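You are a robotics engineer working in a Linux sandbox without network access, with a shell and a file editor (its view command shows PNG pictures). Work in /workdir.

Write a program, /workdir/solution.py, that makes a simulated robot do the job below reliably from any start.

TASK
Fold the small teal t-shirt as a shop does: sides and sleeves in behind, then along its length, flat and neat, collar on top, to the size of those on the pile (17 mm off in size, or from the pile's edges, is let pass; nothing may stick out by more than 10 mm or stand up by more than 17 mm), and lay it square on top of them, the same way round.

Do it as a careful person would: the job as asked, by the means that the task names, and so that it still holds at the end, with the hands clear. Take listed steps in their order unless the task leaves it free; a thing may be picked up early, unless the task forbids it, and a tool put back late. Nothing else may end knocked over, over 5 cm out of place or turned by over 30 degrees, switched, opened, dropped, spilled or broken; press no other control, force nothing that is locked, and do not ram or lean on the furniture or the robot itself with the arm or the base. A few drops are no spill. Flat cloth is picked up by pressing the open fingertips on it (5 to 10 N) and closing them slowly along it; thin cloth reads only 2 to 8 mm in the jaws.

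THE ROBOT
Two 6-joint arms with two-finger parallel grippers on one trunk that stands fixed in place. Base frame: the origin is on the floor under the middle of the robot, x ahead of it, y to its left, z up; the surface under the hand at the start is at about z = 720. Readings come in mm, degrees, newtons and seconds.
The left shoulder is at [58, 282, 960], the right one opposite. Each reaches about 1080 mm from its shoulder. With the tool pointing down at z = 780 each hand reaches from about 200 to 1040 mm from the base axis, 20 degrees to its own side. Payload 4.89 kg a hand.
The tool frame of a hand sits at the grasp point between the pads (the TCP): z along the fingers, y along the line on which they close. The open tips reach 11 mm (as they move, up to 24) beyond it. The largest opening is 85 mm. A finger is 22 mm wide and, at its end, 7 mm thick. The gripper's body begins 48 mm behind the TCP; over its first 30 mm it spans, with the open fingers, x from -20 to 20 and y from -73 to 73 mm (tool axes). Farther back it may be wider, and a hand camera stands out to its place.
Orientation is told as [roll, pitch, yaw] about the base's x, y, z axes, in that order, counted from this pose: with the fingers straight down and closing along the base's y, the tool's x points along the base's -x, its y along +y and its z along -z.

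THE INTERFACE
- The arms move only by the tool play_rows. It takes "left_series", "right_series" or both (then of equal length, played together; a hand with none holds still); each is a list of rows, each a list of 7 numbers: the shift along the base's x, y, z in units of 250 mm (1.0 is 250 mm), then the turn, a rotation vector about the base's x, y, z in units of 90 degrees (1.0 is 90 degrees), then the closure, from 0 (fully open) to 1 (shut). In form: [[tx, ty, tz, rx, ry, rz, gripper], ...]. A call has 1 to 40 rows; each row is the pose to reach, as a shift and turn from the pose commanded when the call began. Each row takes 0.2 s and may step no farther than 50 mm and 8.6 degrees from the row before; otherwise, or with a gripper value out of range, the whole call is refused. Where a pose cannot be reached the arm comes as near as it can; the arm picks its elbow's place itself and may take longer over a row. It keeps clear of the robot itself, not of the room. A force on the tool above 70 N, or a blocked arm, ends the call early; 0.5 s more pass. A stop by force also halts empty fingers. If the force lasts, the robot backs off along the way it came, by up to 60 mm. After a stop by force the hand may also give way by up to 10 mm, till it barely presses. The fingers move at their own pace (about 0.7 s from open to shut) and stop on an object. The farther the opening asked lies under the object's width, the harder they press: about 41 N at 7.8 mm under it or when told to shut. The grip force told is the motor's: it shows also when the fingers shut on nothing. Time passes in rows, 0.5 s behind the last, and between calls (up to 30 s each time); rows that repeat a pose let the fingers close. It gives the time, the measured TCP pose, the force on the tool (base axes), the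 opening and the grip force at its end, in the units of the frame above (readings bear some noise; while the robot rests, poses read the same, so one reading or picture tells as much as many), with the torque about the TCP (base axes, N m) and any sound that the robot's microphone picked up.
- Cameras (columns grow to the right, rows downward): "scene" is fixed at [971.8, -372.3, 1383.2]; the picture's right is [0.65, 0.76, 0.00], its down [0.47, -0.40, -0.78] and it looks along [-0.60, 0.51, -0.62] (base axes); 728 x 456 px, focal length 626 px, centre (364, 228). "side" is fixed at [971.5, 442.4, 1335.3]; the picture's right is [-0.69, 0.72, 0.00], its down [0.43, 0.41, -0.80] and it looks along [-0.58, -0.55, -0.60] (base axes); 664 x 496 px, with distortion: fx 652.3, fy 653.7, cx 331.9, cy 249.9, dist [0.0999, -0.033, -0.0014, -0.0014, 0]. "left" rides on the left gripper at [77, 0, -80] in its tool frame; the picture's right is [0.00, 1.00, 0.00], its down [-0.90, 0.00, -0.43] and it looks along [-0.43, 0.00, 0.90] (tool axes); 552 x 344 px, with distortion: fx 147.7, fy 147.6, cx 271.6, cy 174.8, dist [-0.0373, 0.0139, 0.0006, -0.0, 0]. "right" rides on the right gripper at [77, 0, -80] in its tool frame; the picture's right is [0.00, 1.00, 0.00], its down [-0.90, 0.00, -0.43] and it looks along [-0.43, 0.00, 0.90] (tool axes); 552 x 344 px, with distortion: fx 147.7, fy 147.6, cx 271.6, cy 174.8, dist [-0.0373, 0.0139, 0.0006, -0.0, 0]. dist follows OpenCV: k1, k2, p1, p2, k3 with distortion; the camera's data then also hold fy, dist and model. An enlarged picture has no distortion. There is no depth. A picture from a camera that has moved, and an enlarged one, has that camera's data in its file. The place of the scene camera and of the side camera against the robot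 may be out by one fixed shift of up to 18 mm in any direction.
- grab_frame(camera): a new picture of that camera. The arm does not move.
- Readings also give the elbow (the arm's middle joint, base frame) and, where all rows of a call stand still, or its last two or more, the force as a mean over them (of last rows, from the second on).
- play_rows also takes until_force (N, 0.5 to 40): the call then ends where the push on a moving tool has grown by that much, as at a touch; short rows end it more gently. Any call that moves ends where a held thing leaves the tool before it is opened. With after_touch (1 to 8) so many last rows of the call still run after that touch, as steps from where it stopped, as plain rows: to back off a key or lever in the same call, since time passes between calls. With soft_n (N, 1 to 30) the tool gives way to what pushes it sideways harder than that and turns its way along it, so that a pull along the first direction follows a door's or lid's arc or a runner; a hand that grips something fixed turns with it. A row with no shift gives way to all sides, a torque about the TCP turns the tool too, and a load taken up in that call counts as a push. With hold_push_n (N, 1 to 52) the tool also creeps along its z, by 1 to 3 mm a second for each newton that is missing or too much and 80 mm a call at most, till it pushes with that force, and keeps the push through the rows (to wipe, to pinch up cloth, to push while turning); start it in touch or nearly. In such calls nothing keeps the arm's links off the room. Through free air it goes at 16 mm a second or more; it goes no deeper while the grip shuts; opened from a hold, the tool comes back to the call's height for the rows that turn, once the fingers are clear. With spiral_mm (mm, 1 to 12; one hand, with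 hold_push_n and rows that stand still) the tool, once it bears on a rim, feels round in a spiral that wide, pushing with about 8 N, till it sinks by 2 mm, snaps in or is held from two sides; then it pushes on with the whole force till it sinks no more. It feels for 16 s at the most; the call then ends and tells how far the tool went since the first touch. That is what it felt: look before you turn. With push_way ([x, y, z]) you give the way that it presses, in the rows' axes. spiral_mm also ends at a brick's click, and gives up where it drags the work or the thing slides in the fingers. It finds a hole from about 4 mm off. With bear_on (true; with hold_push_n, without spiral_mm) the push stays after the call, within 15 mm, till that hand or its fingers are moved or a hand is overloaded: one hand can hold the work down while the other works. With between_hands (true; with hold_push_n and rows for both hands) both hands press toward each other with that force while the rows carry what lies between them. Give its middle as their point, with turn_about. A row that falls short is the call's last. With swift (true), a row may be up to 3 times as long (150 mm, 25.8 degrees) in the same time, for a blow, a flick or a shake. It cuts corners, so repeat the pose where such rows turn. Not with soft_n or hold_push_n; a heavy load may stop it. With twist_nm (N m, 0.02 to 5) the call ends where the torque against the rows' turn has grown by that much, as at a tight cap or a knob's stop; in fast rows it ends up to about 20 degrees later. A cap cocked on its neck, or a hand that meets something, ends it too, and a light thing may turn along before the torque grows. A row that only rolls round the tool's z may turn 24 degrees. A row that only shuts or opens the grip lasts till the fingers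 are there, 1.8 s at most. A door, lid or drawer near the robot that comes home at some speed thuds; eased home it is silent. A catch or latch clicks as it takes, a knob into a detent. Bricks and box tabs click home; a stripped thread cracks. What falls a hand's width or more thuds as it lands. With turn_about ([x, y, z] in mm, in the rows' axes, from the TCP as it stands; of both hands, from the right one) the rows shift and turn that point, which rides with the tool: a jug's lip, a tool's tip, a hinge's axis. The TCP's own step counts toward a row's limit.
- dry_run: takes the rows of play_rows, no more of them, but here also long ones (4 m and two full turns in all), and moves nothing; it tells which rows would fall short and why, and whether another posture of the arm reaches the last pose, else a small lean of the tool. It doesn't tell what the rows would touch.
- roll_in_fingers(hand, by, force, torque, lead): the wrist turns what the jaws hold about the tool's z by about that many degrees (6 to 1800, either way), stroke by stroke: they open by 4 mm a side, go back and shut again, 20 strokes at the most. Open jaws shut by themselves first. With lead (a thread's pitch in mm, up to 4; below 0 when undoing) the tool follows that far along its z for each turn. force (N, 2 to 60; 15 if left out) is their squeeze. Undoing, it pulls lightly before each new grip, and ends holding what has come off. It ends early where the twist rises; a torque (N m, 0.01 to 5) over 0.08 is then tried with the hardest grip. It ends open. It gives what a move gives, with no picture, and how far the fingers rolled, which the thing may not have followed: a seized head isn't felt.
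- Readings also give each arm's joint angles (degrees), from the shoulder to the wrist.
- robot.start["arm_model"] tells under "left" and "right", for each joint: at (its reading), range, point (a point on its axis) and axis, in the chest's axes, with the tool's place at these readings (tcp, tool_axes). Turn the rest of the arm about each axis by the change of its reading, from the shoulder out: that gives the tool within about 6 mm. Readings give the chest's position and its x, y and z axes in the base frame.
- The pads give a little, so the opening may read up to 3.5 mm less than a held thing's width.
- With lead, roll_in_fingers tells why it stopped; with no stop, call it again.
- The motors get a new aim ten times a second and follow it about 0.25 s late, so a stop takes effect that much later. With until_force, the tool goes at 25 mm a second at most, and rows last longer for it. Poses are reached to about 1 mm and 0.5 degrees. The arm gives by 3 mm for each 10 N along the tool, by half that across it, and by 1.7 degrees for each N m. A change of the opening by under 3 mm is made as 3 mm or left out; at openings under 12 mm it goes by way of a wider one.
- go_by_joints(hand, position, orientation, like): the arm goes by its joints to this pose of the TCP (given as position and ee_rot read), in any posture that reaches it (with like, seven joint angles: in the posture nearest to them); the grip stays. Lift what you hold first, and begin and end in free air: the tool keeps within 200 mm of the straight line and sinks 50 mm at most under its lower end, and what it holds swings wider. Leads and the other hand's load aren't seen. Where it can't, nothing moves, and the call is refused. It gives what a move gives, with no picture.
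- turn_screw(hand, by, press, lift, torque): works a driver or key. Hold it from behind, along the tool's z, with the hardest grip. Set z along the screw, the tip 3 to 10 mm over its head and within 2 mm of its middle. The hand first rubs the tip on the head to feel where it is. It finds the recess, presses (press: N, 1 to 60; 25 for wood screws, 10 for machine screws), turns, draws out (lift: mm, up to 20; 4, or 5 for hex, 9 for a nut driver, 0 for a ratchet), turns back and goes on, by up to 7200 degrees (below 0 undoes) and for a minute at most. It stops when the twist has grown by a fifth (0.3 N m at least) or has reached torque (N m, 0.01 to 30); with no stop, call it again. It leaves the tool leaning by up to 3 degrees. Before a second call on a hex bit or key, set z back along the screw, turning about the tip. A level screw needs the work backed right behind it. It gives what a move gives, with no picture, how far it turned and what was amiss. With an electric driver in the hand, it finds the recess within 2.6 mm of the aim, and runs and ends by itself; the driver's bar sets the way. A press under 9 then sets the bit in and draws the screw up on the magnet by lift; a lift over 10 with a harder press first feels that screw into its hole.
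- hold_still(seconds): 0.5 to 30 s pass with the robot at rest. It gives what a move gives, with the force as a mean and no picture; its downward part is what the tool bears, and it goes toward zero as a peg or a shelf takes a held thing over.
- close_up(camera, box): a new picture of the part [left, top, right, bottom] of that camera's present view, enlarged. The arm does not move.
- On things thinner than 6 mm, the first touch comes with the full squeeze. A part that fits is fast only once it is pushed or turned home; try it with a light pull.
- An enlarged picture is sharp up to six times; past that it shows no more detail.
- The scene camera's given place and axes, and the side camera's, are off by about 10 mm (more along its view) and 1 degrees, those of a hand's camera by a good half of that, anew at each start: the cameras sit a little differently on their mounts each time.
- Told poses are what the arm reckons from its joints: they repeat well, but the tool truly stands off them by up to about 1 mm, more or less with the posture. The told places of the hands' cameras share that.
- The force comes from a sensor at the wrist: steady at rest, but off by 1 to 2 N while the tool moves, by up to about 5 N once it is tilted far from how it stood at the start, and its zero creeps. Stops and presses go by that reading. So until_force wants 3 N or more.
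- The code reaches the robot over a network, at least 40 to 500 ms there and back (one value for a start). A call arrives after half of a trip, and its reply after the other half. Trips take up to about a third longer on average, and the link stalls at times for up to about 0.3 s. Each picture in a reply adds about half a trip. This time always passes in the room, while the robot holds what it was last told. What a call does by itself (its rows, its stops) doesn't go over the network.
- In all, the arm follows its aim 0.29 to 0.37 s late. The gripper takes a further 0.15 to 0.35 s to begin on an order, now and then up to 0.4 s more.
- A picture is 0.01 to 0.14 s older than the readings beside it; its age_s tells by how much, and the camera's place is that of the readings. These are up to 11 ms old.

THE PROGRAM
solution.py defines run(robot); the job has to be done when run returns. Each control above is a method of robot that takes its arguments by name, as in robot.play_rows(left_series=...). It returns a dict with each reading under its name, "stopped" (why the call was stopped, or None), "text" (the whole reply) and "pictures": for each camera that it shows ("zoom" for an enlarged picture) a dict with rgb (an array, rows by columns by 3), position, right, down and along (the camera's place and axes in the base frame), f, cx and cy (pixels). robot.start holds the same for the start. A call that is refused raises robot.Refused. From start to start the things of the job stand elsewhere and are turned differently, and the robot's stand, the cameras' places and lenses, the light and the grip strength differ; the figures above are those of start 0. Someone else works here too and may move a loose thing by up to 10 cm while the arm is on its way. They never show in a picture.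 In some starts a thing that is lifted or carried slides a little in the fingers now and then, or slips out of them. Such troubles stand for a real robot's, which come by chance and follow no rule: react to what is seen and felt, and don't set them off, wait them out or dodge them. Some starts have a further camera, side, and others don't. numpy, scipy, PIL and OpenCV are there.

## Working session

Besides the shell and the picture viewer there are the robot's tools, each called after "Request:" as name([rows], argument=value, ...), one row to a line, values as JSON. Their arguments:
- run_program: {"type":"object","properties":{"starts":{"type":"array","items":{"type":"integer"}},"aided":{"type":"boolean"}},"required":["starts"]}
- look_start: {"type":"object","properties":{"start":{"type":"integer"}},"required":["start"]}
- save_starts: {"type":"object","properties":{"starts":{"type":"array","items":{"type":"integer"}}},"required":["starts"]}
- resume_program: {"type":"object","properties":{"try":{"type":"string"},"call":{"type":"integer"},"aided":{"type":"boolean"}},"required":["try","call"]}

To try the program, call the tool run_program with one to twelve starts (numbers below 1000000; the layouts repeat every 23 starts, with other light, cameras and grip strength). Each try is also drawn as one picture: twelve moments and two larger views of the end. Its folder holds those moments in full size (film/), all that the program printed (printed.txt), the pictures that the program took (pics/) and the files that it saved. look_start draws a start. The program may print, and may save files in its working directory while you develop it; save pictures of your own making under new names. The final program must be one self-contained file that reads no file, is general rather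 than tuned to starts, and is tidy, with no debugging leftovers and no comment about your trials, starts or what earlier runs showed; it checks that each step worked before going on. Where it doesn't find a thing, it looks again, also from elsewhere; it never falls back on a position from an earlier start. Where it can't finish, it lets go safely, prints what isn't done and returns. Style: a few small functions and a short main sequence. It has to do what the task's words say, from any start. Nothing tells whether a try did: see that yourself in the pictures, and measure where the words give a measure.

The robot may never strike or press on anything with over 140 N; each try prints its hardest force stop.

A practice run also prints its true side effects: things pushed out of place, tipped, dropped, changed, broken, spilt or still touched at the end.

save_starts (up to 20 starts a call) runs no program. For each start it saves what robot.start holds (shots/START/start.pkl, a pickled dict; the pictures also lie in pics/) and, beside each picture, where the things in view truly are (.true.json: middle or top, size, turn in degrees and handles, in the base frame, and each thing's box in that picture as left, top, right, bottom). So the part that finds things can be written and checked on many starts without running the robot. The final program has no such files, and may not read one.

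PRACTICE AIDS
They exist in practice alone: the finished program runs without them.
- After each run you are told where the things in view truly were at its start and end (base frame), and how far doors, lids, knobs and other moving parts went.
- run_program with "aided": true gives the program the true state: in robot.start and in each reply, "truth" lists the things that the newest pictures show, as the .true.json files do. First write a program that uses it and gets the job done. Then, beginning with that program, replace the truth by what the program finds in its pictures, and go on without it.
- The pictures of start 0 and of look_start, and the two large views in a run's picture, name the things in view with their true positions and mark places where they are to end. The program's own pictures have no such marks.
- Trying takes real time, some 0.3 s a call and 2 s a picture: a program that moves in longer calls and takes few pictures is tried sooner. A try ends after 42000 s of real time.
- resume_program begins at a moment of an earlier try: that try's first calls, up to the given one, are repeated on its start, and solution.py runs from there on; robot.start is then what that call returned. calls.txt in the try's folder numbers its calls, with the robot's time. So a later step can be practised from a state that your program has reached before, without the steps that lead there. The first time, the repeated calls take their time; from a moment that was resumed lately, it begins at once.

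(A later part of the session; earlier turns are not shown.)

```bash
cd /workdir/dev; cat p_act.py | head -520
```

```text
# ---------------------------------------------------------------- looking

def parked(hand):
    return pose((250, 385 * SIDE[hand]), 300, gap=OPEN)


def approach(arms, spots):
    """Brings hands to these poses from above, once the other hand, unless it holds cloth, has gone aside."""
    ways = {hand: [arms.raised(hand, 90)] + [parked(hand)] * 3 for hand in HANDS if arms.at[hand][6] > 0}
    arms.move({**ways, **{hand: [arms.raised(hand, 90)] * 2 + [spot] * 2 for hand, spot in spots.items()}})


def view_from(arms, hand, spot):
    approach(arms, {hand: spot})
    arms.last_view = arms.picture(hand)
    return arms.last_view


def look(arms, centre, hand=None, z=6, height=385):
    """The shirt's points, seen from above a place, and from places round it till all of the shirt has shown."""
    pictures = []
    for shift in [(0, 0), (-90, 0), (120, 0), (0, -150), (0, 150)]:
        spot = pose(np.add(centre, shift), height, gap=OPEN)
        pictures.append(view_from(arms, hand or max(HANDS, key=lambda h: arms.spare_reach(h, spot)[0]), spot))
        points, complete = shirt_in(arms, pictures, z)
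        if complete:
            break
    if points is None:
        raise Failed('the teal shirt is nowhere to be seen')
    return points


def look_at_pile(arms, centre, height):
    """The pile's box, seen from above a place, or else from places round it."""
    for shift in [(0, 40), (-90, 90), (90, 90), (0, 160)]:
        found = pile_points(arms, view_from(arms, 'right', pose(np.add(centre, shift), 380, gap=OPEN)), height - RIM)
        if found:
            return pile_box(*found)
    raise Failed('the pile was not found')


def pile_height(arms, pictures):
    """How high the pile is, from where the rays to the middle of its top shirt meet."""
    found = [(arms.camera(picture)[0], pile_points(arms, picture, 50)) for picture in pictures]
    rays = np.array([(camera, [*pile_box(*top).centre, 50]) for camera, top in found if top])
    if len(rays) < 2:
        raise Failed("the pile's height could not be measured")
    cameras, middles = rays.swapaxes(0, 1)
    slopes = (middles - cameras) / (middles - cameras)[:, 2:]
    slopes -= slopes.mean(0)
    return 50 + RIM - (slopes * middles).sum() / ((slopes ** 2).sum() + 1e-4)


def first_look(arms):
    """Sets the table frame roughly, with the heap straight ahead; returns the heap's place."""
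    pictures = [dict(arms.robot.start['pictures'][hand], hand=hand) for hand in HANDS]
    for yaw, lean in [(0, -20), (0, 20), (60, 0), (-60, 0), (0, 0)]:
        patches = [shirt_points(arms, p, 25, centre=(600, 0), half=(500, 800)) for p in pictures]
        if any(patch is not None for patch in patches):
            heap = np.vstack([patch for patch in patches if patch is not None]).mean(0)
            edge = find_edge(arms, pictures, heap)
            if edge:
                arms.shift_frame(*edge)
                return np.array([np.linalg.norm(heap - edge[0]), 0])
        arms.move({hand: [pose(arms.at[hand], 385, yaw, (lean, 0), OPEN)] * 2 for hand in HANDS})
        pictures += [arms.picture(hand) for hand in HANDS]
    raise Failed("the shirt and the table's edge were not found")


def look_around(arms, heap):
    """Pictures the table from several sides, calibrates the cameras on that and refines the table frame."""
    pictures = []
    views = [(-60, 215, 385, 0, 0), (0, 190, 330, -75, 0), (0, 230, 260, 0, 14), (0, 250, 340, 65, 0)]
    for x, y, z, yaw, lean in views:
        arms.move({hand: [pose(heap + (x, y * side), z, yaw * side, (lean, 0), OPEN)] * 2
                   for hand, side in SIDE.items()})
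        pictures += [arms.picture(hand) for hand in HANDS]
    calibrate(arms, pictures)
    edge = find_edge(arms, pictures, heap)
    if edge:
        arms.shift_frame(*edge)
    return pictures


def survey(arms):
    """Sets the table frame on the free lane; returns the heap's place, the pile's box and its height."""
    heap = first_look(arms)
    pictures = look_around(arms, heap)
    sightings = [found[0].mean(0) for found in (pile_points(arms, picture, 50) for picture in pictures) if found]
    pile = look_at_pile(arms, np.median(sightings, 0) if sightings else parked('right')[:2], 60)
    half = (abs(pile.axis[0]) * pile.width + abs(pile.axis[1]) * pile.length) / 2
    arms.wall[1] = table_end(arms, pictures[1::2], pile.centre[1] - half - 25) - WALL_GAP
    pictures += [arms.last_view, view_from(arms, 'right', pose(pile.centre + (0, 170), 350, gap=OPEN))]
    height = pile_height(arms, pictures)
    pile = look_at_pile(arms, pile.centre, height)
    leftmost = left_bound(arms, pictures[::2], 200) - SPAN / 2 - 25
    between_arms = (arms.base['left'][1] + arms.base['right'][1]) / 2
    lane = min(max(between_arms, pile.centre[1] + half + SPAN / 2 + 45), leftmost)
    arms.wall[1] -= lane
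    arms.shift_frame((0, lane), 0)
    return heap - (0, lane), pile._replace(centre=pile.centre - (0, lane)), height


# ---------------------------------------------------------------- handling cloth

def over_edge(arms, hand, grip, bite):
    """The pose with the open fingertips pressed down, one on the table and one inside the cloth's edge."""
    z = np.interp(bite.gap, [30, 47], [-0.4, -1.4])
    middle = grip.edge - grip.outward * (bite.depth - bite.gap / 2)
    slants = np.arange(-45, 45.1, 0.5)
    for swing in sorted(range(-75, 76, 15), key=lambda angle: abs(angle - 1)):
        outward = toward(heading(grip.outward) + swing)
        yaw, along, tilt = jaw_yaw(outward, grip.yaw), perp(outward), outward * (grip.lean @ outward - bite.tilt)
        options = np.array([pose(middle, z, yaw, along * slant + tilt, bite.gap) for slant in slants])
        best = np.argmin(arms.shortfall(hand, options, 16) + np.abs(slants - grip.lean @ along) / 9)
        if arms.spare_reach(hand, options[best])[0] > 10:
            return options[best] + pose(along * np.clip(slants[best] / 2, -6, 6), 0)    # slanted, it stands on corners
    raise Mishap(f'the {hand} hand does not reach the cloth')


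def seen_closely(arms, hand, grip):
    """The grip, set on the cloth's edge or corner as the hovering hand sees it."""
    points = shirt_points(arms, arms.picture(hand), centre=grip.edge, half=(70, 70), res=1.0)
    if points is not None:
        ahead, aside = (points - grip.edge) @ grip.outward, np.abs((points - grip.edge) @ perp(grip.outward))
        best = np.argmax(ahead - 0.9 * aside - 99 * (aside > 15))
        if -14 < ahead[best] < 30 and aside[best] <= 15:
            return grip._replace(edge=points[best])
    return grip


def touch_down(arms, spots):
    """Lowers the fingertips till they bear on the cloth; returns each hand's push, or None where it was stopped."""
    unloaded = {hand: arms.push(hand) for hand in spots}
    if not arms.move({hand: [spot + pose((0, 0), 18), spot, spot] for hand, spot in spots.items()}, [48, 11, 48]):
        return None
    for _ in range(3):
        light = [hand for hand in spots if arms.push(hand) - unloaded[hand] < 3]
        if light:
            arms.move({hand: [arms.shifted(hand, up=-1.5)] for hand in light})
    return {hand: arms.push(hand) - unloaded[hand] for hand in spots}


def pinch(arms, grips, bite, refine=True):
    """Presses the open fingertips across the cloth's edge, shuts them and lifts a little; retries a miss."""
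    if any(np.linalg.norm(a.edge - b.edge) < 80 for a, b in combinations(grips.values(), 2)):
        raise Mishap('the places to pinch lie too close together')
    for deeper in (0, 5, 10):
        approach(arms, {hand: over_edge(arms, hand, grip, bite) + pose((0, 0), 110) for hand, grip in grips.items()})
        aims = {hand: seen_closely(arms, hand, grip) if refine else grip for hand, grip in grips.items()}
        wider = bite._replace(depth=bite.depth + deeper, gap=bite.gap + deeper)
        pushes = touch_down(arms, {hand: over_edge(arms, hand, grip, wider) for hand, grip in aims.items()})
        if pushes:
            ease = {hand: (-grip.outward * bite.shove, np.clip((pushes[hand] - bite.force) / 3, -2.5, 3))
                    for hand, grip in grips.items()}
            arms.move({hand: [arms.shifted(hand, xy, up), arms.shifted(hand, xy, up, 0), arms.shifted(hand, xy, 17, 0)]
                       for hand, (xy, up) in ease.items()})
            grips = {hand: grip for hand, grip in grips.items() if not arms.holds(hand)}
        if not grips:
            return
    raise Mishap('the cloth could not be pinched')


def let_go(arms, onward, gap=28, up=70):
    """Opens the hands and draws them off the cloth, each along its own way."""
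    arms.move({hand: [arms.shifted(hand, way * far, high, gap) for far, high in [(0, 0), (26, 6), (34, up)]]
               for hand, way in onward.items()})


def carry(arms, ways, step=48):
    """Moves hands that hold cloth, and checks that they got there and still hold it."""
    arrived = arms.move(ways, step)
    if not all(arms.holds(hand) for hand in ways):
        raise Slipped('the shirt slipped from the fingers')
    if not arrived:
        raise Failed('an arm was stopped while carrying the shirt')


def hang_and_lay(arms, span, goal, yaws):
    """Lifts the shirt clear, pulls it taut and drags it in over the table's edge."""
    def abreast(*stations):
        return {hand: [pose((x, goal[1] + side * span / 2), z, yaws[hand], (lean, 0)) for x, z, lean in stations]
                for hand, side in SIDE.items()}

    carry(arms, {hand: [arms.raised(hand, 110), *way] for hand, way in abreast((0, 450, 0)).items()})
    arms.move({hand: [arms.shifted(hand, LEFT * side * 60)] for hand, side in SIDE.items()}, step=3, until_force=3)
    span = arms.at['left'][1] - arms.at['right'][1] - 5
    last = goal[0]
    while last > 0 and not all(arms.reaches(hand, way[0]) for hand, way in abreast((last, 8, -15)).items()):
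        last -= 10
    for out, low in [(-80, 110), (-70, 190), (-50, 260), (-10, 320), (50, 340)]:
        dip = [(out - 10, 380, 0), (out, low, 0), (out + 10 + low, 40, -15)]
        if arms.can_move(abreast(*dip)):
            break
    carry(arms, abreast(*dip, (last, 8, -15)))
    arms.move({hand: [arms.shifted(hand, LEFT * side * -7)] for hand, side in SIDE.items()})    # taut cloth snaps back


def lay_out(arms, span, goal, yaws):
    hang_and_lay(arms, span, goal, yaws)
    let_go(arms, dict.fromkeys(HANDS, AHEAD), 32, 150)


def turn_over(arms, targets, height, bow=(0, 0)):
    """Carries the held edges over in an arc, which may bow aside."""
    reach = max(np.linalg.norm(target[:2] - arms.at[hand][:2]) for hand, target in targets.items())
    share = np.linspace(0, 1, int(reach / 35) + 3)[1:, None]
    along = share / 2 + (1 - np.cos(np.pi * share)) / 4
    arc = pose(bow, height - 16) * np.abs(np.sin(np.pi * share)) ** 0.6
    carry(arms, {hand: list(arms.at[hand] * (1 - along) + target * along + arc) for hand, target in targets.items()})


# ---------------------------------------------------------------- spreading

def take_heap(arms, points):
    """Pinches the two tips of the shirt that lie farthest apart, and returns the distance between the hands."""
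    hull = cv2.convexHull(points.astype(np.float32))[:, 0]
    tips = max(combinations(hull, 2), key=lambda pair: np.linalg.norm(pair[0] - pair[1]))
    tips = sorted(tips, key=lambda tip: -tip[1])
    across = -perp(unit(tips[0] - tips[1]))
    grips = {}
    for hand, tip, inset in zip(HANDS, tips, (20, 28)):
        middle = tip + inset * unit(points[np.linalg.norm(points - tip, axis=1) < 55].mean(0) - tip)
        grips[hand] = Grip(middle, across, heading(across) + FACING[hand], perp(across) * -8 * SIDE[hand])
    pinch(arms, grips, HEAP, refine=False)
    return np.linalg.norm(arms.at['left'][:2] - arms.at['right'][:2])


def hem_corners(points, outward):
    """The corners of the edge that faces this way, by the side they lie on; None where that is no open hem."""
    corners = {hand: extreme(points, outward + LEFT * SIDE[hand] * 0.8) for hand in HANDS}
    return corners if 250 < np.linalg.norm(corners['left'] - corners['right']) < 360 else None


def open_up(arms, points, lane):
    """Shakes the heap out by its tips, then if need be by its sleeves, so that it lies open with the hem near."""
    hang_and_lay(arms, take_heap(arms, points), (400, lane), FACING)
    held = arms.at['left'][:2]
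    let_go(arms, {'left': AHEAD}, 44)
    points = look(arms, (held[0] - 200, held[1]), 'left')
    corners = hem_corners(points, -AHEAD)
    if corners and abs(corners['left'][0] - corners['right'][0]) < 55:
        let_go(arms, {'right': AHEAD}, 32, 150)
        return
    distance = np.linalg.norm(points - held, axis=1)
    sleeve = extreme(points[(distance > 130) & (distance < 205)], unit((-0.3, 1)))
    pinch(arms, {'left': Grip(sleeve + AHEAD * 12, LEFT, 0)}, LOOSE_SLEEVE)
    lay_out(arms, 370, (350, lane), FACING)


def strain(arms, end, lane):
    """How much reach an arm lacks to pinch, with upright fingers, the hem of a strip that was laid to this place."""
    return max(20 - arms.spare_reach(hand, pose((end + 10, lane + 85 * side), 0))[0] for hand, side in SIDE.items())


def hem_place(arms, pile):
    """Where the hem is to lie: far in but in easy reach, with the shirt clear of the pile."""
    def drawback(place):
        end, lane = place
        gap = min(clearance(pile, (x, lane - (SPAN / 2 if x < end - 250 else 165))) for x in range(0, end, 20))
        return (3 * max(0, 50 - gap) + np.interp(strain(arms, end, lane), [30, 110, 125], [0, 50, 200])
                + np.interp(end, [390, 430, 480], [65, 20, 0]) - 0.1 * lane)

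    places = [(end, lane) for end, lane in product(range(390, 481, 10), range(-100, 1, 10))
              if all(arms.reaches(hand, pose((end, lane + 145 * side), 8)) for hand, side in SIDE.items())]
    if not places:
        raise Failed('the arms do not both reach far enough over the table to fold the shirt')
    return min(places, key=drawback)


def open_hem(points, outward):
    corners = hem_corners(points, outward)
    if not corners:
        raise Mishap('the hem does not lie open')
    return corners


def lay_by_hem(arms, points, way, goal):
    """Takes the hem, which faces this way, by its corners and lays the shirt out again, collar near."""
    corners = open_hem(points, way)
    along = unit(corners['left'] - corners['right'])
    outward = -perp(along) * way[0]
    pinch(arms, {hand: Grip(corners[hand] - along * SIDE[hand] * 16, outward, FACING[hand]) for hand in HANDS}, HEM)
    lay_out(arms, 260, goal, FACING)


def turn_by_hem(arms, points, goal):
    """Takes each near hem corner with the opposite hand and lays the shirt out again, collar near, same face up."""
    corners = open_hem(points, -AHEAD)
    outward = perp(unit(corners['left'] - corners['right']))
    first = max(HANDS, key=lambda hand: arms.spare_reach(hand, pose(corners[hand] + AHEAD * 230, 0))[0])
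    second, side = OTHER[first], SIDE[first]
    inward = perp(outward) * -side
    leans = {hand: LEFT * -15 * SIDE[hand] for hand in HANDS}       # these keep the wrists apart
    pinch(arms, {first: Grip(corners[second] + inward * 16, outward, FACING[first])}, HEM)
    yaw, bearing = arms.at[first][3], heading(-inward)
    carry(arms, {first: [pose(corners[first] + toward(bearing + turn) * radius, z, yaw + turn, leans[first])
                         for turn, radius, z in [(12 * side, 265, 70), (45 * side, 230, 130), (85 * side, 230, 120)]]})
    near = shirt_points(arms, view_from(arms, second, pose(corners[first], 150, FACING[first], leans[second], 32)),
                        centre=corners[first], half=(90, 90), res=1.0)
    corner = corners[first] if near is None else extreme(near, outward + inward * 0.6)
    pinch(arms, {second: Grip(corner - inward * 16, outward, FACING[first], leans[second])}, HEM)
    middle = (arms.at[first][:2] + arms.at[second][:2]) / 2
    carry(arms, {hand: [pose(middle + toward(side * angle) * radius, z, side * yaw, leans[hand] * (1 - angle / 90))
                        for angle, z, yaw in [(0, 200, first_yaw), (45, 380, 45), (90, 450, 90)]]
                 for hand, radius, first_yaw in [(first, 115, 0), (second, -115, -40)]})
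    lay_out(arms, 260, goal, dict.fromkeys(HANDS, FACING[second]))


def whole(box):
    """The shirt's box, made up by what of its collar end hangs over the table's edge."""
    hidden = np.clip(LENGTH - box.length, 0, 90) * ((box.centre + box.axis * box.length / 2)[0] < -10)
    return box._replace(centre=box.centre + box.axis * hidden / 2, length=box.length + hidden)


def body_box(points):
    """The flat shirt's box, its axis from the middle of the hem end to the middle of the collar, where that shows."""
    box = fit_box(points, -AHEAD, (0.1, 0.5))
    stations = np.array([-0.3 * box.length, box.length / 2 - 20])
    middle = profile(points, box.centre, box.axis, stations).mean(1)
    slope = np.diff(middle)[0] / np.diff(stations)[0] * (box.length > LENGTH - 15)
    return whole(box._replace(centre=box.centre + perp(box.axis) * (middle[0] - slope * stations[0]),
                              axis=unit(box.axis + slope * perp(box.axis))))


def lies_flat(points):
    """Whether the outline is that of a spread t-shirt with the collar near."""
    body = body_box(points)
    bounds = profile(points, body.centre, body.axis, np.array([-0.4, -0.1, 0.22, 0.48]) * body.length)
    hem, waist, sleeves, collar = np.diff(bounds)[:, 0]
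    return body.axis[0] < -0.97 and 420 < body.length < 465 and min(hem, waist) > 270 and sleeves > 315 and collar < 180


def lies_smooth(points):
    """Whether the flat shirt has no pleats and both its sleeves stand well out."""
    body = body_box(points)
    along, across = (points - body.centre) @ body.axis + body.length / 2, (points - body.centre) @ perp(body.axis)
    area = 4 * ((np.abs(across) < 160) & (along < 370)).sum()
    hem = np.ptp(profile(points, body.centre, body.axis, [-0.4 * body.length]))
    return area > AREA and hem > 301 and min(across.max(), -across.min()) > 172


def spread(arms, heap, pile):
    """Brings the shirt to lie flat and face down, collar near; returns its points."""
    goal = hem_place(arms, pile)
    open_up(arms, look(arms, heap, z=8, height=330), goal[1] / 2)
    points = look(arms, (190, goal[1] / 2))
    if shows_print(arms, arms.last_view):
        lay_by_hem(arms, points, -AHEAD, goal)
    else:
        turn_by_hem(arms, points, goal)
    for tries_left in (2, 1, 0):
        points = look(arms, (goal[0] - 200, goal[1]))
        if shows_print(arms, arms.last_view):
            raise Mishap('the shirt lies face up')
        if lies_flat(points) and (lies_smooth(points) or not tries_left):
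            return points
        if tries_left:
            lay_by_hem(arms, points, AHEAD, goal)
    raise Mishap('the shirt does not lie flat')


# ---------------------------------------------------------------- folding

class Side:
    """One hand's half of the flat shirt. Places on it are so far from the collar's end and so far out."""

    def __init__(self, flat, hand, crease):
        self.flat, self.hand, self.crease, self.body = flat, hand, crease, body_box(flat)
        self.collar = self.body.centre + self.body.axis * self.body.length / 2
        self.outward = -perp(self.body.axis) * SIDE[hand]
        self.hip = self.body.length - 55

    def place(self, station, out):
        return self.collar - self.body.axis * station + self.outward * out

    def station(self, points):
        return (self.collar - points) @ self.body.axis

    def bound(self, points, station):
        """How far out the cloth reaches at this station."""
        bounds = profile(points, self.collar, self.body.axis, np.arange(-15, 16, 5) - station)
        return abs(np.median(bounds[:, HANDS.index(self.hand)]))

    def sleeve_tip(self, points, beyond=0):
        stations = self.station(points)
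        return extreme(points[(stations > beyond) & (stations < 200)], self.outward + self.body.axis / 5)


def fold_edge(arms, side, points):
    """Turns the side's edge in, held near the hem."""
    hand, edge = side.hand, side.bound(points, side.hip)
    pinch(arms, {hand: Grip(side.place(side.hip, edge), side.outward, 0)}, SIDE_EDGE)
    target = side.place(side.hip - 4, 2 * side.crease - max(edge, 159) + 6)
    turn_over(arms, {hand: pose(target, 16, arms.at[hand][3], side.outward * 25)}, 50)


def fold_sleeve(arms, side, points, pile):
    """Turns the sleeve in, back to the station that it was dragged from, and draws it on till the crease is right."""
    hand, outward = side.hand, side.outward
    dragged = np.clip(side.station(side.sleeve_tip(points)) - side.station(side.sleeve_tip(side.flat)), 15, 58)
    tip = side.sleeve_tip(points, 100 + min(dragged, 50))
    inset = max(0, 52 - clearance(pile, tip))
    pinch(arms, {hand: Grip(tip - outward * inset, outward, 0)}, SLEEVE, refine=not inset)
    span = (arms.at[hand][:2] - side.collar) @ outward
    station = side.station(arms.at[hand][:2]) - dragged + np.interp(span + inset, [180, 200], [-5, 3])
    target = pose(side.place(station, 2 * side.crease - span + 20), 24, arms.at[hand][3])
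    turn_over(arms, {hand: target}, 80, -side.body.axis * dragged * 0.4)
    for gain, lean in [(1.5, 0), (2, 45)]:
        near = shirt_points(arms, arms.wide_picture(hand), centre=side.place(120, side.crease), half=(130, 70), res=1.0)
        excess = 0 if near is None else side.bound(near, 85) - side.crease
        target = target + pose(-outward * np.clip(gain * excess, 0, 40), 0, 0, outward * lean)
        carry(arms, {hand: [target]})


def fold_side(arms, side, points, pile):
    """Turns one side in, first its edge, then its sleeve, each again if it still sticks out; returns the points."""
    def sticks_out(stations):
        return max(side.bound(points, station) for station in stations) > side.crease + 35

    for turn, stations in [(fold_edge, [side.hip]), (partial(fold_sleeve, pile=pile), [60, 100, 140, 180])]:
        for _ in range(3):
            if sticks_out(stations):
                with suppress(Slipped):
                    turn(arms, side, points)
                let_go(arms, {side.hand: -side.outward})
                points = look(arms, side.body.centre, side.hand, z=8)
        if sticks_out(stations):
            raise Mishap(f'the {side.hand} side does not stay folded')
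    return points


def fold_sides(arms, flat, pile):
    """Folds both sides in, to the pile's width; returns the strip's points."""
    left = Side(flat, 'left', (pile.width - SPREAD) / 2)
    points = fold_side(arms, left, flat, pile)
    excess = np.mean([left.bound(points, station) for station in (70, 110, 150)]) - left.crease
    return fold_side(arms, Side(flat, 'right', left.crease - np.clip(excess / 2, -4, 5)), points, pile)


def draw_back(arms, points):
    """Slides the strip, pressed on its side folds, toward the table's edge till its hem is in reach."""
    for _ in range(2):
        strip = fit_box(points, -AHEAD, (0.5, 0.87))
        excess = strain(arms, *(strip.centre - strip.axis * (strip.length / 2 - 12))) - 95
        if excess < 40:
            break
        middle = strip.centre + strip.axis * (strip.centre[0] - excess - 30)
        spots = {hand: pose(middle - perp(strip.axis) * side * (strip.width / 2 - 10), 2, FACING[hand],
                            LEFT * side * -9, 20) for hand, side in SIDE.items()}
        approach(arms, {hand: spot + pose((0, 0), 80) for hand, spot in spots.items()})
        touch_down(arms, spots)
        arms.move({hand: [arms.shifted(hand, strip.axis * excess, up) for up in (0, 0, 80)] for hand in HANDS},
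                  step=[12, 48, 48])
        points = look(arms, strip.centre + strip.axis * excess, z=8)
    return points


def fold_length(arms, points, pile):
    """Turns the hem over onto the collar end; returns the packet's box, its axis toward the crease."""
    strip = whole(fit_box(points, -AHEAD, (0.5, 0.87)))
    sideways = {hand: -perp(strip.axis) * SIDE[hand] for hand in HANDS}
    crease = strip.centre + strip.axis * (strip.length / 2 - pile.length - 2)
    middle = np.median(profile(points, strip.centre, strip.axis, np.arange(30, 131, 20) - strip.length / 2).mean(1))
    across = (points - strip.centre) @ perp(strip.axis) - middle
    hem = {hand: extreme(points[np.abs(across + SIDE[hand] * 52) < 5], -strip.axis) for hand in HANDS}
    pinch(arms, {hand: Grip(hem[hand], -strip.axis, FACING[hand], way * -9) for hand, way in sideways.items()}, STRIP)
    held = {hand: at[:2] - 0.18 * at[4:6] for hand, at in arms.at.items()}      # slanted fingers hold by a corner
    apart = (held['left'] - held['right']) @ sideways['left'] - 3
    swings = {hand: at[3] - jaw_yaw(strip.axis, FACING[hand]) for hand, at in arms.at.items()}
    flaps = {hand: (crease - held[hand]) @ strip.axis - 0.15 * abs(swing) - 1 for hand, swing in swings.items()}
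    yaws = {hand: arms.at[hand][3] - 1.4 * swing for hand, swing in swings.items()}     # a fold mirrors the bite
    turn_over(arms, {hand: pose(crease + strip.axis * flaps[hand] + way * apart / 2, 26, yaws[hand],
                                strip.axis * -35 - way * 9) for hand, way in sideways.items()}, 140)
    let_go(arms, dict.fromkeys(HANDS, strip.axis))
    along = (look(arms, strip.centre + strip.axis * strip.length / 4, z=14, height=300) - strip.centre) @ strip.axis
    ends = np.percentile(along, 1) - 3, max(np.percentile(along, 99.9) + 2, strip.length / 2 - 2)
    if ends[1] - ends[0] > pile.length + 60:
        raise Mishap('the length fold did not hold')
    return Box(strip.centre + strip.axis * np.mean(ends), -strip.axis, ends[1] - ends[0], strip.width)


def fold(arms, heap, pile):
    """Spreads and folds the shirt, beginning anew after a mishap; returns the packet's box."""
    for tries_left in (2, 1, 0):
        try:
            strip = fold_sides(arms, spread(arms, heap, pile), pile)
            return fold_length(arms, draw_back(arms, strip), pile)
        except Mishap as problem:
            if not tries_left:
                raise
            print('Beginning anew:', problem)
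            withdraw(arms)
            heap = look(arms, (220, 0)).mean(0)


# ---------------------------------------------------------------- stacking

def crease_pose(arms, hand, box, along, z, pitch, hold):
    """A pose on the crease. Reach and room are gained by pitching about it, as any other turn would skew the layers."""
    skew = hold.skew * toward(np.interp(z, [90, 125], [0, 90]))
    place = box.centre + box.axis * (along - skew[0]) + perp(box.axis) * hold.across
    pitch = min(pitch, hold.pitch)
    pitches = np.arange(pitch - 15, np.interp(z, [0, 220], [46, 77]), 1.5)
    turns = (Rotation.from_euler('ZYX', [(heading(box.axis), -option, hold.slant) for option in pitches], degrees=True)
             * Rotation.from_euler('z', FACING[hand], degrees=True))
    options = np.array([pose(place, z + skew[1], *attitude(turn)) for turn in turns])
    return options[np.argmin(arms.shortfall(hand, options) + np.abs(pitches - pitch) / 9)]


def laying_way(arms, hand, pile, height, length, hold, lack=0):
    """The poses that hang the shirt's ends over the pile's far edge and draw its crease to the near one."""
    far, near = pile.length / 2 + 25 - 1.3 * lack, 24 - length / 2
    return np.array([crease_pose(arms, hand, pile, along, height + up, pitch, hold) for along, up, pitch in [
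        (far - 60, 260, 20), (far, 255, 20), (far, 185 + min(50, 2 * lack), 20),
        (near + 140, 165, 25), (near + 75, 90, 35), (near + 28, 26, 45), (near, 20, 45)]])
```

```bash
cd /workdir/dev; sed -n 520,640p p_act.py; cat tail.py
```

```text
def crease_grip(packet, hand, hold):
    return Grip(packet.centre + packet.axis * packet.length / 2 + perp(packet.axis) * hold.across, packet.axis,
                heading(packet.axis) + FACING[hand], perp(packet.axis) * hold.slant)


def choose_holds(arms, packet, pile, height):
    """How the hands hold the crease, slanted as little as lets them lay it; also how much reach or room each lacks."""
    def feasible(hand, hold):
        slant = over_edge(arms, hand, crease_grip(packet, hand, hold), CREASE)[4:6] @ perp(packet.axis)
        hold = hold._replace(slant=slant)
        return hold, arms.shortfall(hand, laying_way(arms, hand, pile, height, pile.length, hold)).max()

    def best(hand, *choices):
        options = [feasible(hand, hold) for hold in starmap(Hold, product(*choices))]
        return min(options, key=lambda option: option[1] - option[0].pitch + abs(option[0].across) / 99)

    right, cramped = best('right', range(5, -29, -3), (45, 3), (-66,))
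    left, lack = best('left', np.arange(np.clip(right.slant - 10, -30, -5), -31, -3), (right.pitch,), (66, 78))
    return {'left': left, 'right': right}, {'left': lack, 'right': cramped}


def slide_pile(arms, pile, height, shift):
    """Slides the whole pile a little, with the fingertips pressed on its middle."""
    spot = pose(pile.centre - shift / 2, height, heading(pile.axis), gap=OPEN)
    approach(arms, {'right': spot + pose((0, 0), 60)})
    arms.move({'right': [spot + pose((0, 0), 25)]})
    arms.move({'right': [spot + pose((0, 0), -25)]}, step=3, until_force=3)
    arms.move({'right': [arms.at['right']] * 4 + [arms.shifted('right', shift)]}, step=8, hold_push_n=8)
    arms.resync('right')
    arms.move({'right': [arms.shifted('right', up=60)]})
    return look_at_pile(arms, pile.centre + shift, height)


def bring_in_reach(arms, packet, pile, height):
    """Finds the pile again, and slides it a little where an arm lacks the reach or the room to lay the shirt on it."""
    pile = look_at_pile(arms, pile.centre, height)
    lack = choose_holds(arms, packet, pile, height)[1]
    wanted = unit(arms.base['left'][:2] - pile.centre) * lack['left'] + LEFT * lack['right']
    goal = pile.centre + unit(wanted) * min(np.linalg.norm(wanted) + 8, NUDGE)
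    for _ in range(2):
        if np.linalg.norm(wanted) > 12 and np.linalg.norm(goal - pile.centre) > 8:
            pile = slide_pile(arms, pile, height, goal - pile.centre)
    return pile


def lift_packet(arms, packet, height, holds):
    """Pinches the crease and lifts the folded shirt till it hangs clear of the pile; returns the holds as taken."""
    pinch(arms, {hand: crease_grip(packet, hand, hold) for hand, hold in holds.items()}, CREASE, refine=False)
    middle, sideways = np.mean([arms.at[hand][:2] for hand in HANDS], 0), perp(packet.axis)
    holds = {hand: Hold(at[4:6] @ sideways, holds[hand].pitch, (at[:2] - packet.centre) @ sideways,
                        (at[:2] - middle) @ packet.axis) for hand, at in arms.at.items()}
    carry(arms, {hand: [crease_pose(arms, hand, packet, along, height + up, 0, hold)
                        for along, up in [(80, 70), (30, 190), (30, 260)]] for hand, hold in holds.items()}, 35)
    return holds


def stack(arms, packet, pile, height):
    """Lays the folded shirt on the pile from the far edge, so that the collar comes on top; returns the holds."""
    holds, lack = choose_holds(arms, packet, pile, height)
    holds = lift_packet(arms, packet, height, holds)
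    sway = 1.5 + min(5, lack['right'] / 8) - 0.18 * holds['right'].slant    # slanted fingers push the cloth aside
    aim = pile._replace(centre=pile.centre + perp(pile.axis) * sway)
    carry(arms, {hand: list(laying_way(arms, hand, aim, height, packet.length, hold, lack['left']))
                 for hand, hold in holds.items()}, [35, 35, 20] + [22] * 4)
    let_go(arms, dict.fromkeys(HANDS, -pile.axis), 26)
    return holds


def pat(arms, pile, height, holds):
    """Presses the folds down along both sides, each hand as far as it reaches."""
    holds = {hand: Hold(hold.slant, hold.pitch, SIDE[hand] * (pile.width / 2 - 20)) for hand, hold in holds.items()}
    for along, z in zip(np.linspace(20 - pile.length / 2, 55, 4), (9, 11, 11, 11)):
        spots = {hand: crease_pose(arms, hand, pile, along, height, 12, hold) + pose((0, 0), 0, gap=12)
                 for hand, hold in holds.items()}
        arms.move({hand: [spot + pose((0, 0), up) for up in (65, 40, z, z, 65)] for hand, spot in spots.items()
                   if hand == 'right' or arms.spare_reach(hand, spot)[0] > 8}, step=[48, 48, 16, 16, 48])
    arms.move({hand: [arms.shifted(hand, LEFT * 60, 85)] for hand in HANDS})


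def check_result(arms, pile, height):
    points = look(arms, pile.centre + (0, 30), 'right', z=height + 12, height=380) - pile.centre
    for way, size in [(pile.axis, pile.length), (perp(pile.axis), pile.width)]:
        ends = np.percentile(points @ way, (0.1, 99.9))
        if max(abs(ends[1] - ends[0] - size), *np.abs(np.abs(ends) - size / 2)) > TOLERANCE:
            raise Failed("the shirt lies on the pile, but is off the pile's size or edges")
    if not shows_print(arms, arms.last_view):
        raise Failed('the shirt lies on the pile, but not with its front on top')


def withdraw(arms):
    """Sets down what the hands still hold and takes them clear."""
    holding = [hand for hand in HANDS if arms.at[hand][6] == 0]
    if holding:
        to_lane = (200, 0) - np.mean([arms.at[hand][:2] for hand in holding], 0)
        if min(arms.at[hand][2] for hand in holding) > 120:
            arms.move({hand: [arms.shifted(hand, to_lane), arms.shifted(hand, to_lane, 90 - arms.at[hand][2])]
                       for hand in holding})
        arms.move({hand: [arms.shifted(hand, gap=40)] * 2 for hand in holding})
    arms.move({hand: [arms.raised(hand, 150), parked(hand)] for hand in HANDS})


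def run(robot):
    arms = Arms(robot)
    try:
        heap, pile, height = survey(arms)
        packet = fold(arms, heap, pile)
        pile = bring_in_reach(arms, packet, pile, height)
        holds = stack(arms, packet, pile, height)
        pat(arms, pile, height, holds)
        check_result(arms, pile, height)
    except (Failed, robot.Refused) as problem:
        print('Not done:', problem)
    withdraw(arms)


# ================================================================ dev only
import time, json, traceback, inspect
TUNE = {}
VARIANTS = {}
#VARIANTS#
_T0 = time.time()
_ARMS = []


def note(*a):
    with open('log.txt', 'a') as f:
        print(*a, file=f)


class Spy:
    def __init__(s, robot):
        s.r, s.start, s.Refused, s.n, s.last = robot, robot.start, robot.Refused, 0, None
        s.truth(robot.start)

    def truth(s, r):
        for t in r.get('truth', []) or []:
            if 'teal' in t['name'] and _ARMS:
                L = lambda p: np.round(_ARMS[0].local(p)).astype(int).tolist()
                line = f"      T {[L(p) for p in t.get('own_corners', [])]} neck {L(t['neck']) if 'neck' in t else None} open {t.get('lies_open')} top {t.get('top_z')}"
                if line != s.last:
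                    note(line)
                s.last = line

    def __getattr__(s, name):
        def call(**k):
            r = getattr(s.r, name)(**k)
            s.n += 1
            who = '>'.join(f.function for f in inspect.stack()[1:7][::-1] if f.function not in ('g', '<lambda>', 'carried', 'laid', 'turned', 'move', 'run', '_run', 'carry', 'picture', '<module>', '<listcomp>', '<dictcomp>'))
            if name == 'play_rows':
                a = _ARMS[0]
                keep = a.reading, dict(a.at)
                a.reading = r
                out = []
                for h in HANDS:
                    if h + '_series' in k:
                        a.resync(h)
                        out.append(f"{h[0]}{np.round(a.at[h][:6]).astype(int).tolist()} F{r[h + '_force']} w{r[h + '_grip_width']}".replace(', ', ' '))
                a.reading, a.at = keep
                note(f"{s.n} [{time.time() - _T0:.0f}s t={r['t']:.1f}] {who}", *out, (r['stopped'] or '')[:60],
                     [l[:150] for l in r['text'].split('\n') if 'short' in l] or '')
            elif name == 'dry_run':
                note(s.n, 'dry', r['text'][:130])
            else:
                note(s.n, name, k.get('camera'), who)
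            s.truth(r)
            return r
        return call


_init, _run = Arms.__init__, run


def _spy_init(s, robot):
    _ARMS[:] = [s]
    _init(s, robot)


Arms.__init__ = _spy_init
_shift = Arms.shift_frame


def _spy_shift(s, *a):
    _shift(s, *a)
    note('FRAME', json.dumps([s.origin.round(1).tolist(), round(float(s.turn.as_rotvec(degrees=True)[2]), 2),
                              {h: m.round(2).tolist() for h, m in s.mount.items()}]))


Arms.shift_frame = _spy_shift


def _tell(name):
    f = globals()[name]

    def g(*a, **k):
        r = f(*a, **k)
        with np.printoptions(precision=2, suppress=True):
            note('   =', name, str(r).replace('array', '').replace('np.float64', '')[:260])
        return r
    globals()[name] = g


for _n in ('survey', 'look_at_pile', 'hem_place', 'lies_flat', 'lies_smooth', 'hem_corners', 'seen_closely', 'table_end', 'pile_height', 'touch_down'):
    _tell(_n)


def _shot():
    r = _ARMS[0].robot
    r.grab_frame(camera='side' if 'side' in r.start['pictures'] else 'scene')


def _zoom(point, size=260):
    a = _ARMS[0]
    for cam in ('scene', 'side'):
        c = a.robot.start['pictures'].get(cam)
        if c and 'position' in c:
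            d = a.turn.apply(point) + a.origin - c['position']
            u, v, w = [d @ np.array(c[k]) for k in ('right', 'down', 'along')]
            x, y, r = c['cx'] + c['f'] * u / w, c['cy'] + c['f'] * v / w, c['f'] * size / w
            H, W = c['rgb'].shape[:2]
            box = [int(max(0, x - r)), int(max(0, y - r * .8)), int(min(W, x + r)), int(min(H, y + r * .8))]
            if box[2] - box[0] > 40 and box[3] - box[1] > 40:
                try:
                    a.robot.close_up(camera=cam, box=box)
                except Exception as e:
                    note('zoom', e)


_carry = carry


def carry(arms, ways, *a):
    _carry(arms, ways, *a)
    who = [f.function for f in inspect.stack()[1:2]]
    if 'stack' in who and arms.at['left'][2] < 150:
        p = np.mean([arms.at[h][:3] for h in ways], 0)
        _zoom(np.r_[p[:2] + (60 * (p[2] < 120), 0), max(p[2] - 110, 40)], 200)


_stack, _pat, _fold_side = stack, pat, fold_side


def print(*a):
    note('PRINT', *a)


def note(*a):
    with open('log.txt', 'a') as f:
        f.write(' '.join(map(str, a)) + '\n')


def _stereo(arms, pile, height):
    for dx, dy in ((35, 75), (35, -5), (-35, 35)):
        spot = pose(pile.centre + (dx + 15, dy), height + 200, gap=OPEN)
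        view_from(arms, 'right', spot)


def fold_side(arms, side, points, pile):
    with np.printoptions(precision=3, suppress=True):
        note('   = body', side.body, side.hand, round(side.crease, 1))
    points = _fold_side(arms, side, points, pile)
    note('   = bounds', [round(side.bound(points, x)) for x in (60, 100, 140, 180, 260, side.hip)])
    return points


_choose = choose_holds


def choose_holds(*a):
    holds, lack = _choose(*a)
    note('   = hold', round(holds['right'].slant), holds['right'].pitch, round(lack['right']), round(holds['left'].slant), holds['left'].across, round(lack['left']))
    return holds, lack


def stack(arms, packet, pile, height):
    note('   = packet', packet, pile, height)
    return _stack(arms, packet, pile, height)


def pat(arms, pile, height, holds):
    _pat(arms, pile, height, holds)
    _stereo(arms, pile, height)
    for columns, z in (((-25, 25), 7), ((-75, 75), 5)):
        for across in columns:
            spots = [pose(pile.centre + pile.axis * along + perp(pile.axis) * across, height, heading(pile.axis) + 90, gap=45)
                     for along in (-70, -44, 34, 60)]
            arms.move({'right': [spots[0] + pose((0, 0), 110), spots[0] + pose((0, 0), 55)]})
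            for pair in (spots[:2], spots[2:]):
                arms.move({'right': [spot + pose((0, 0), up) for spot in pair for up in (48, z, z, 48)]}, step=[48, 22, 48, 48] * 2)
        arms.move({'right': [arms.shifted('right', up=80)]})
        _stereo(arms, pile, height)
    arms.move({h: [parked(h)] for h in HANDS})
    _zoom(np.r_[pile.centre, height], 170)


def run(robot):
    key = tuple(round(x) for h in HANDS for x in robot.start[h + '_position'])
    TUNE.update(VARIANTS.get(key, {}))
    note('KEY', key, VARIANTS.get(key, {}))
    try:
        globals().get('experiment', _run)(Spy(robot))
    except Exception:
        note(traceback.format_exc())


def resumed(robot, frame):
    """Arms for a resumed try."""
    robot.start = dict(robot.start, pictures={h: dict(f=147.7, cx=271.6, cy=174.8) for h in HANDS + ('side',)})
    arms = Arms(robot)
    arms.mount = {h: np.array(m) for h, m in frame[2].items()}
    arms.shift_frame(frame[0][:2], frame[1])
    for h in HANDS:
        w = robot.start[h + '_grip_width']
        arms.at[h][6] = 0 if w < 15 else min(w, OPEN)
    return arms
```

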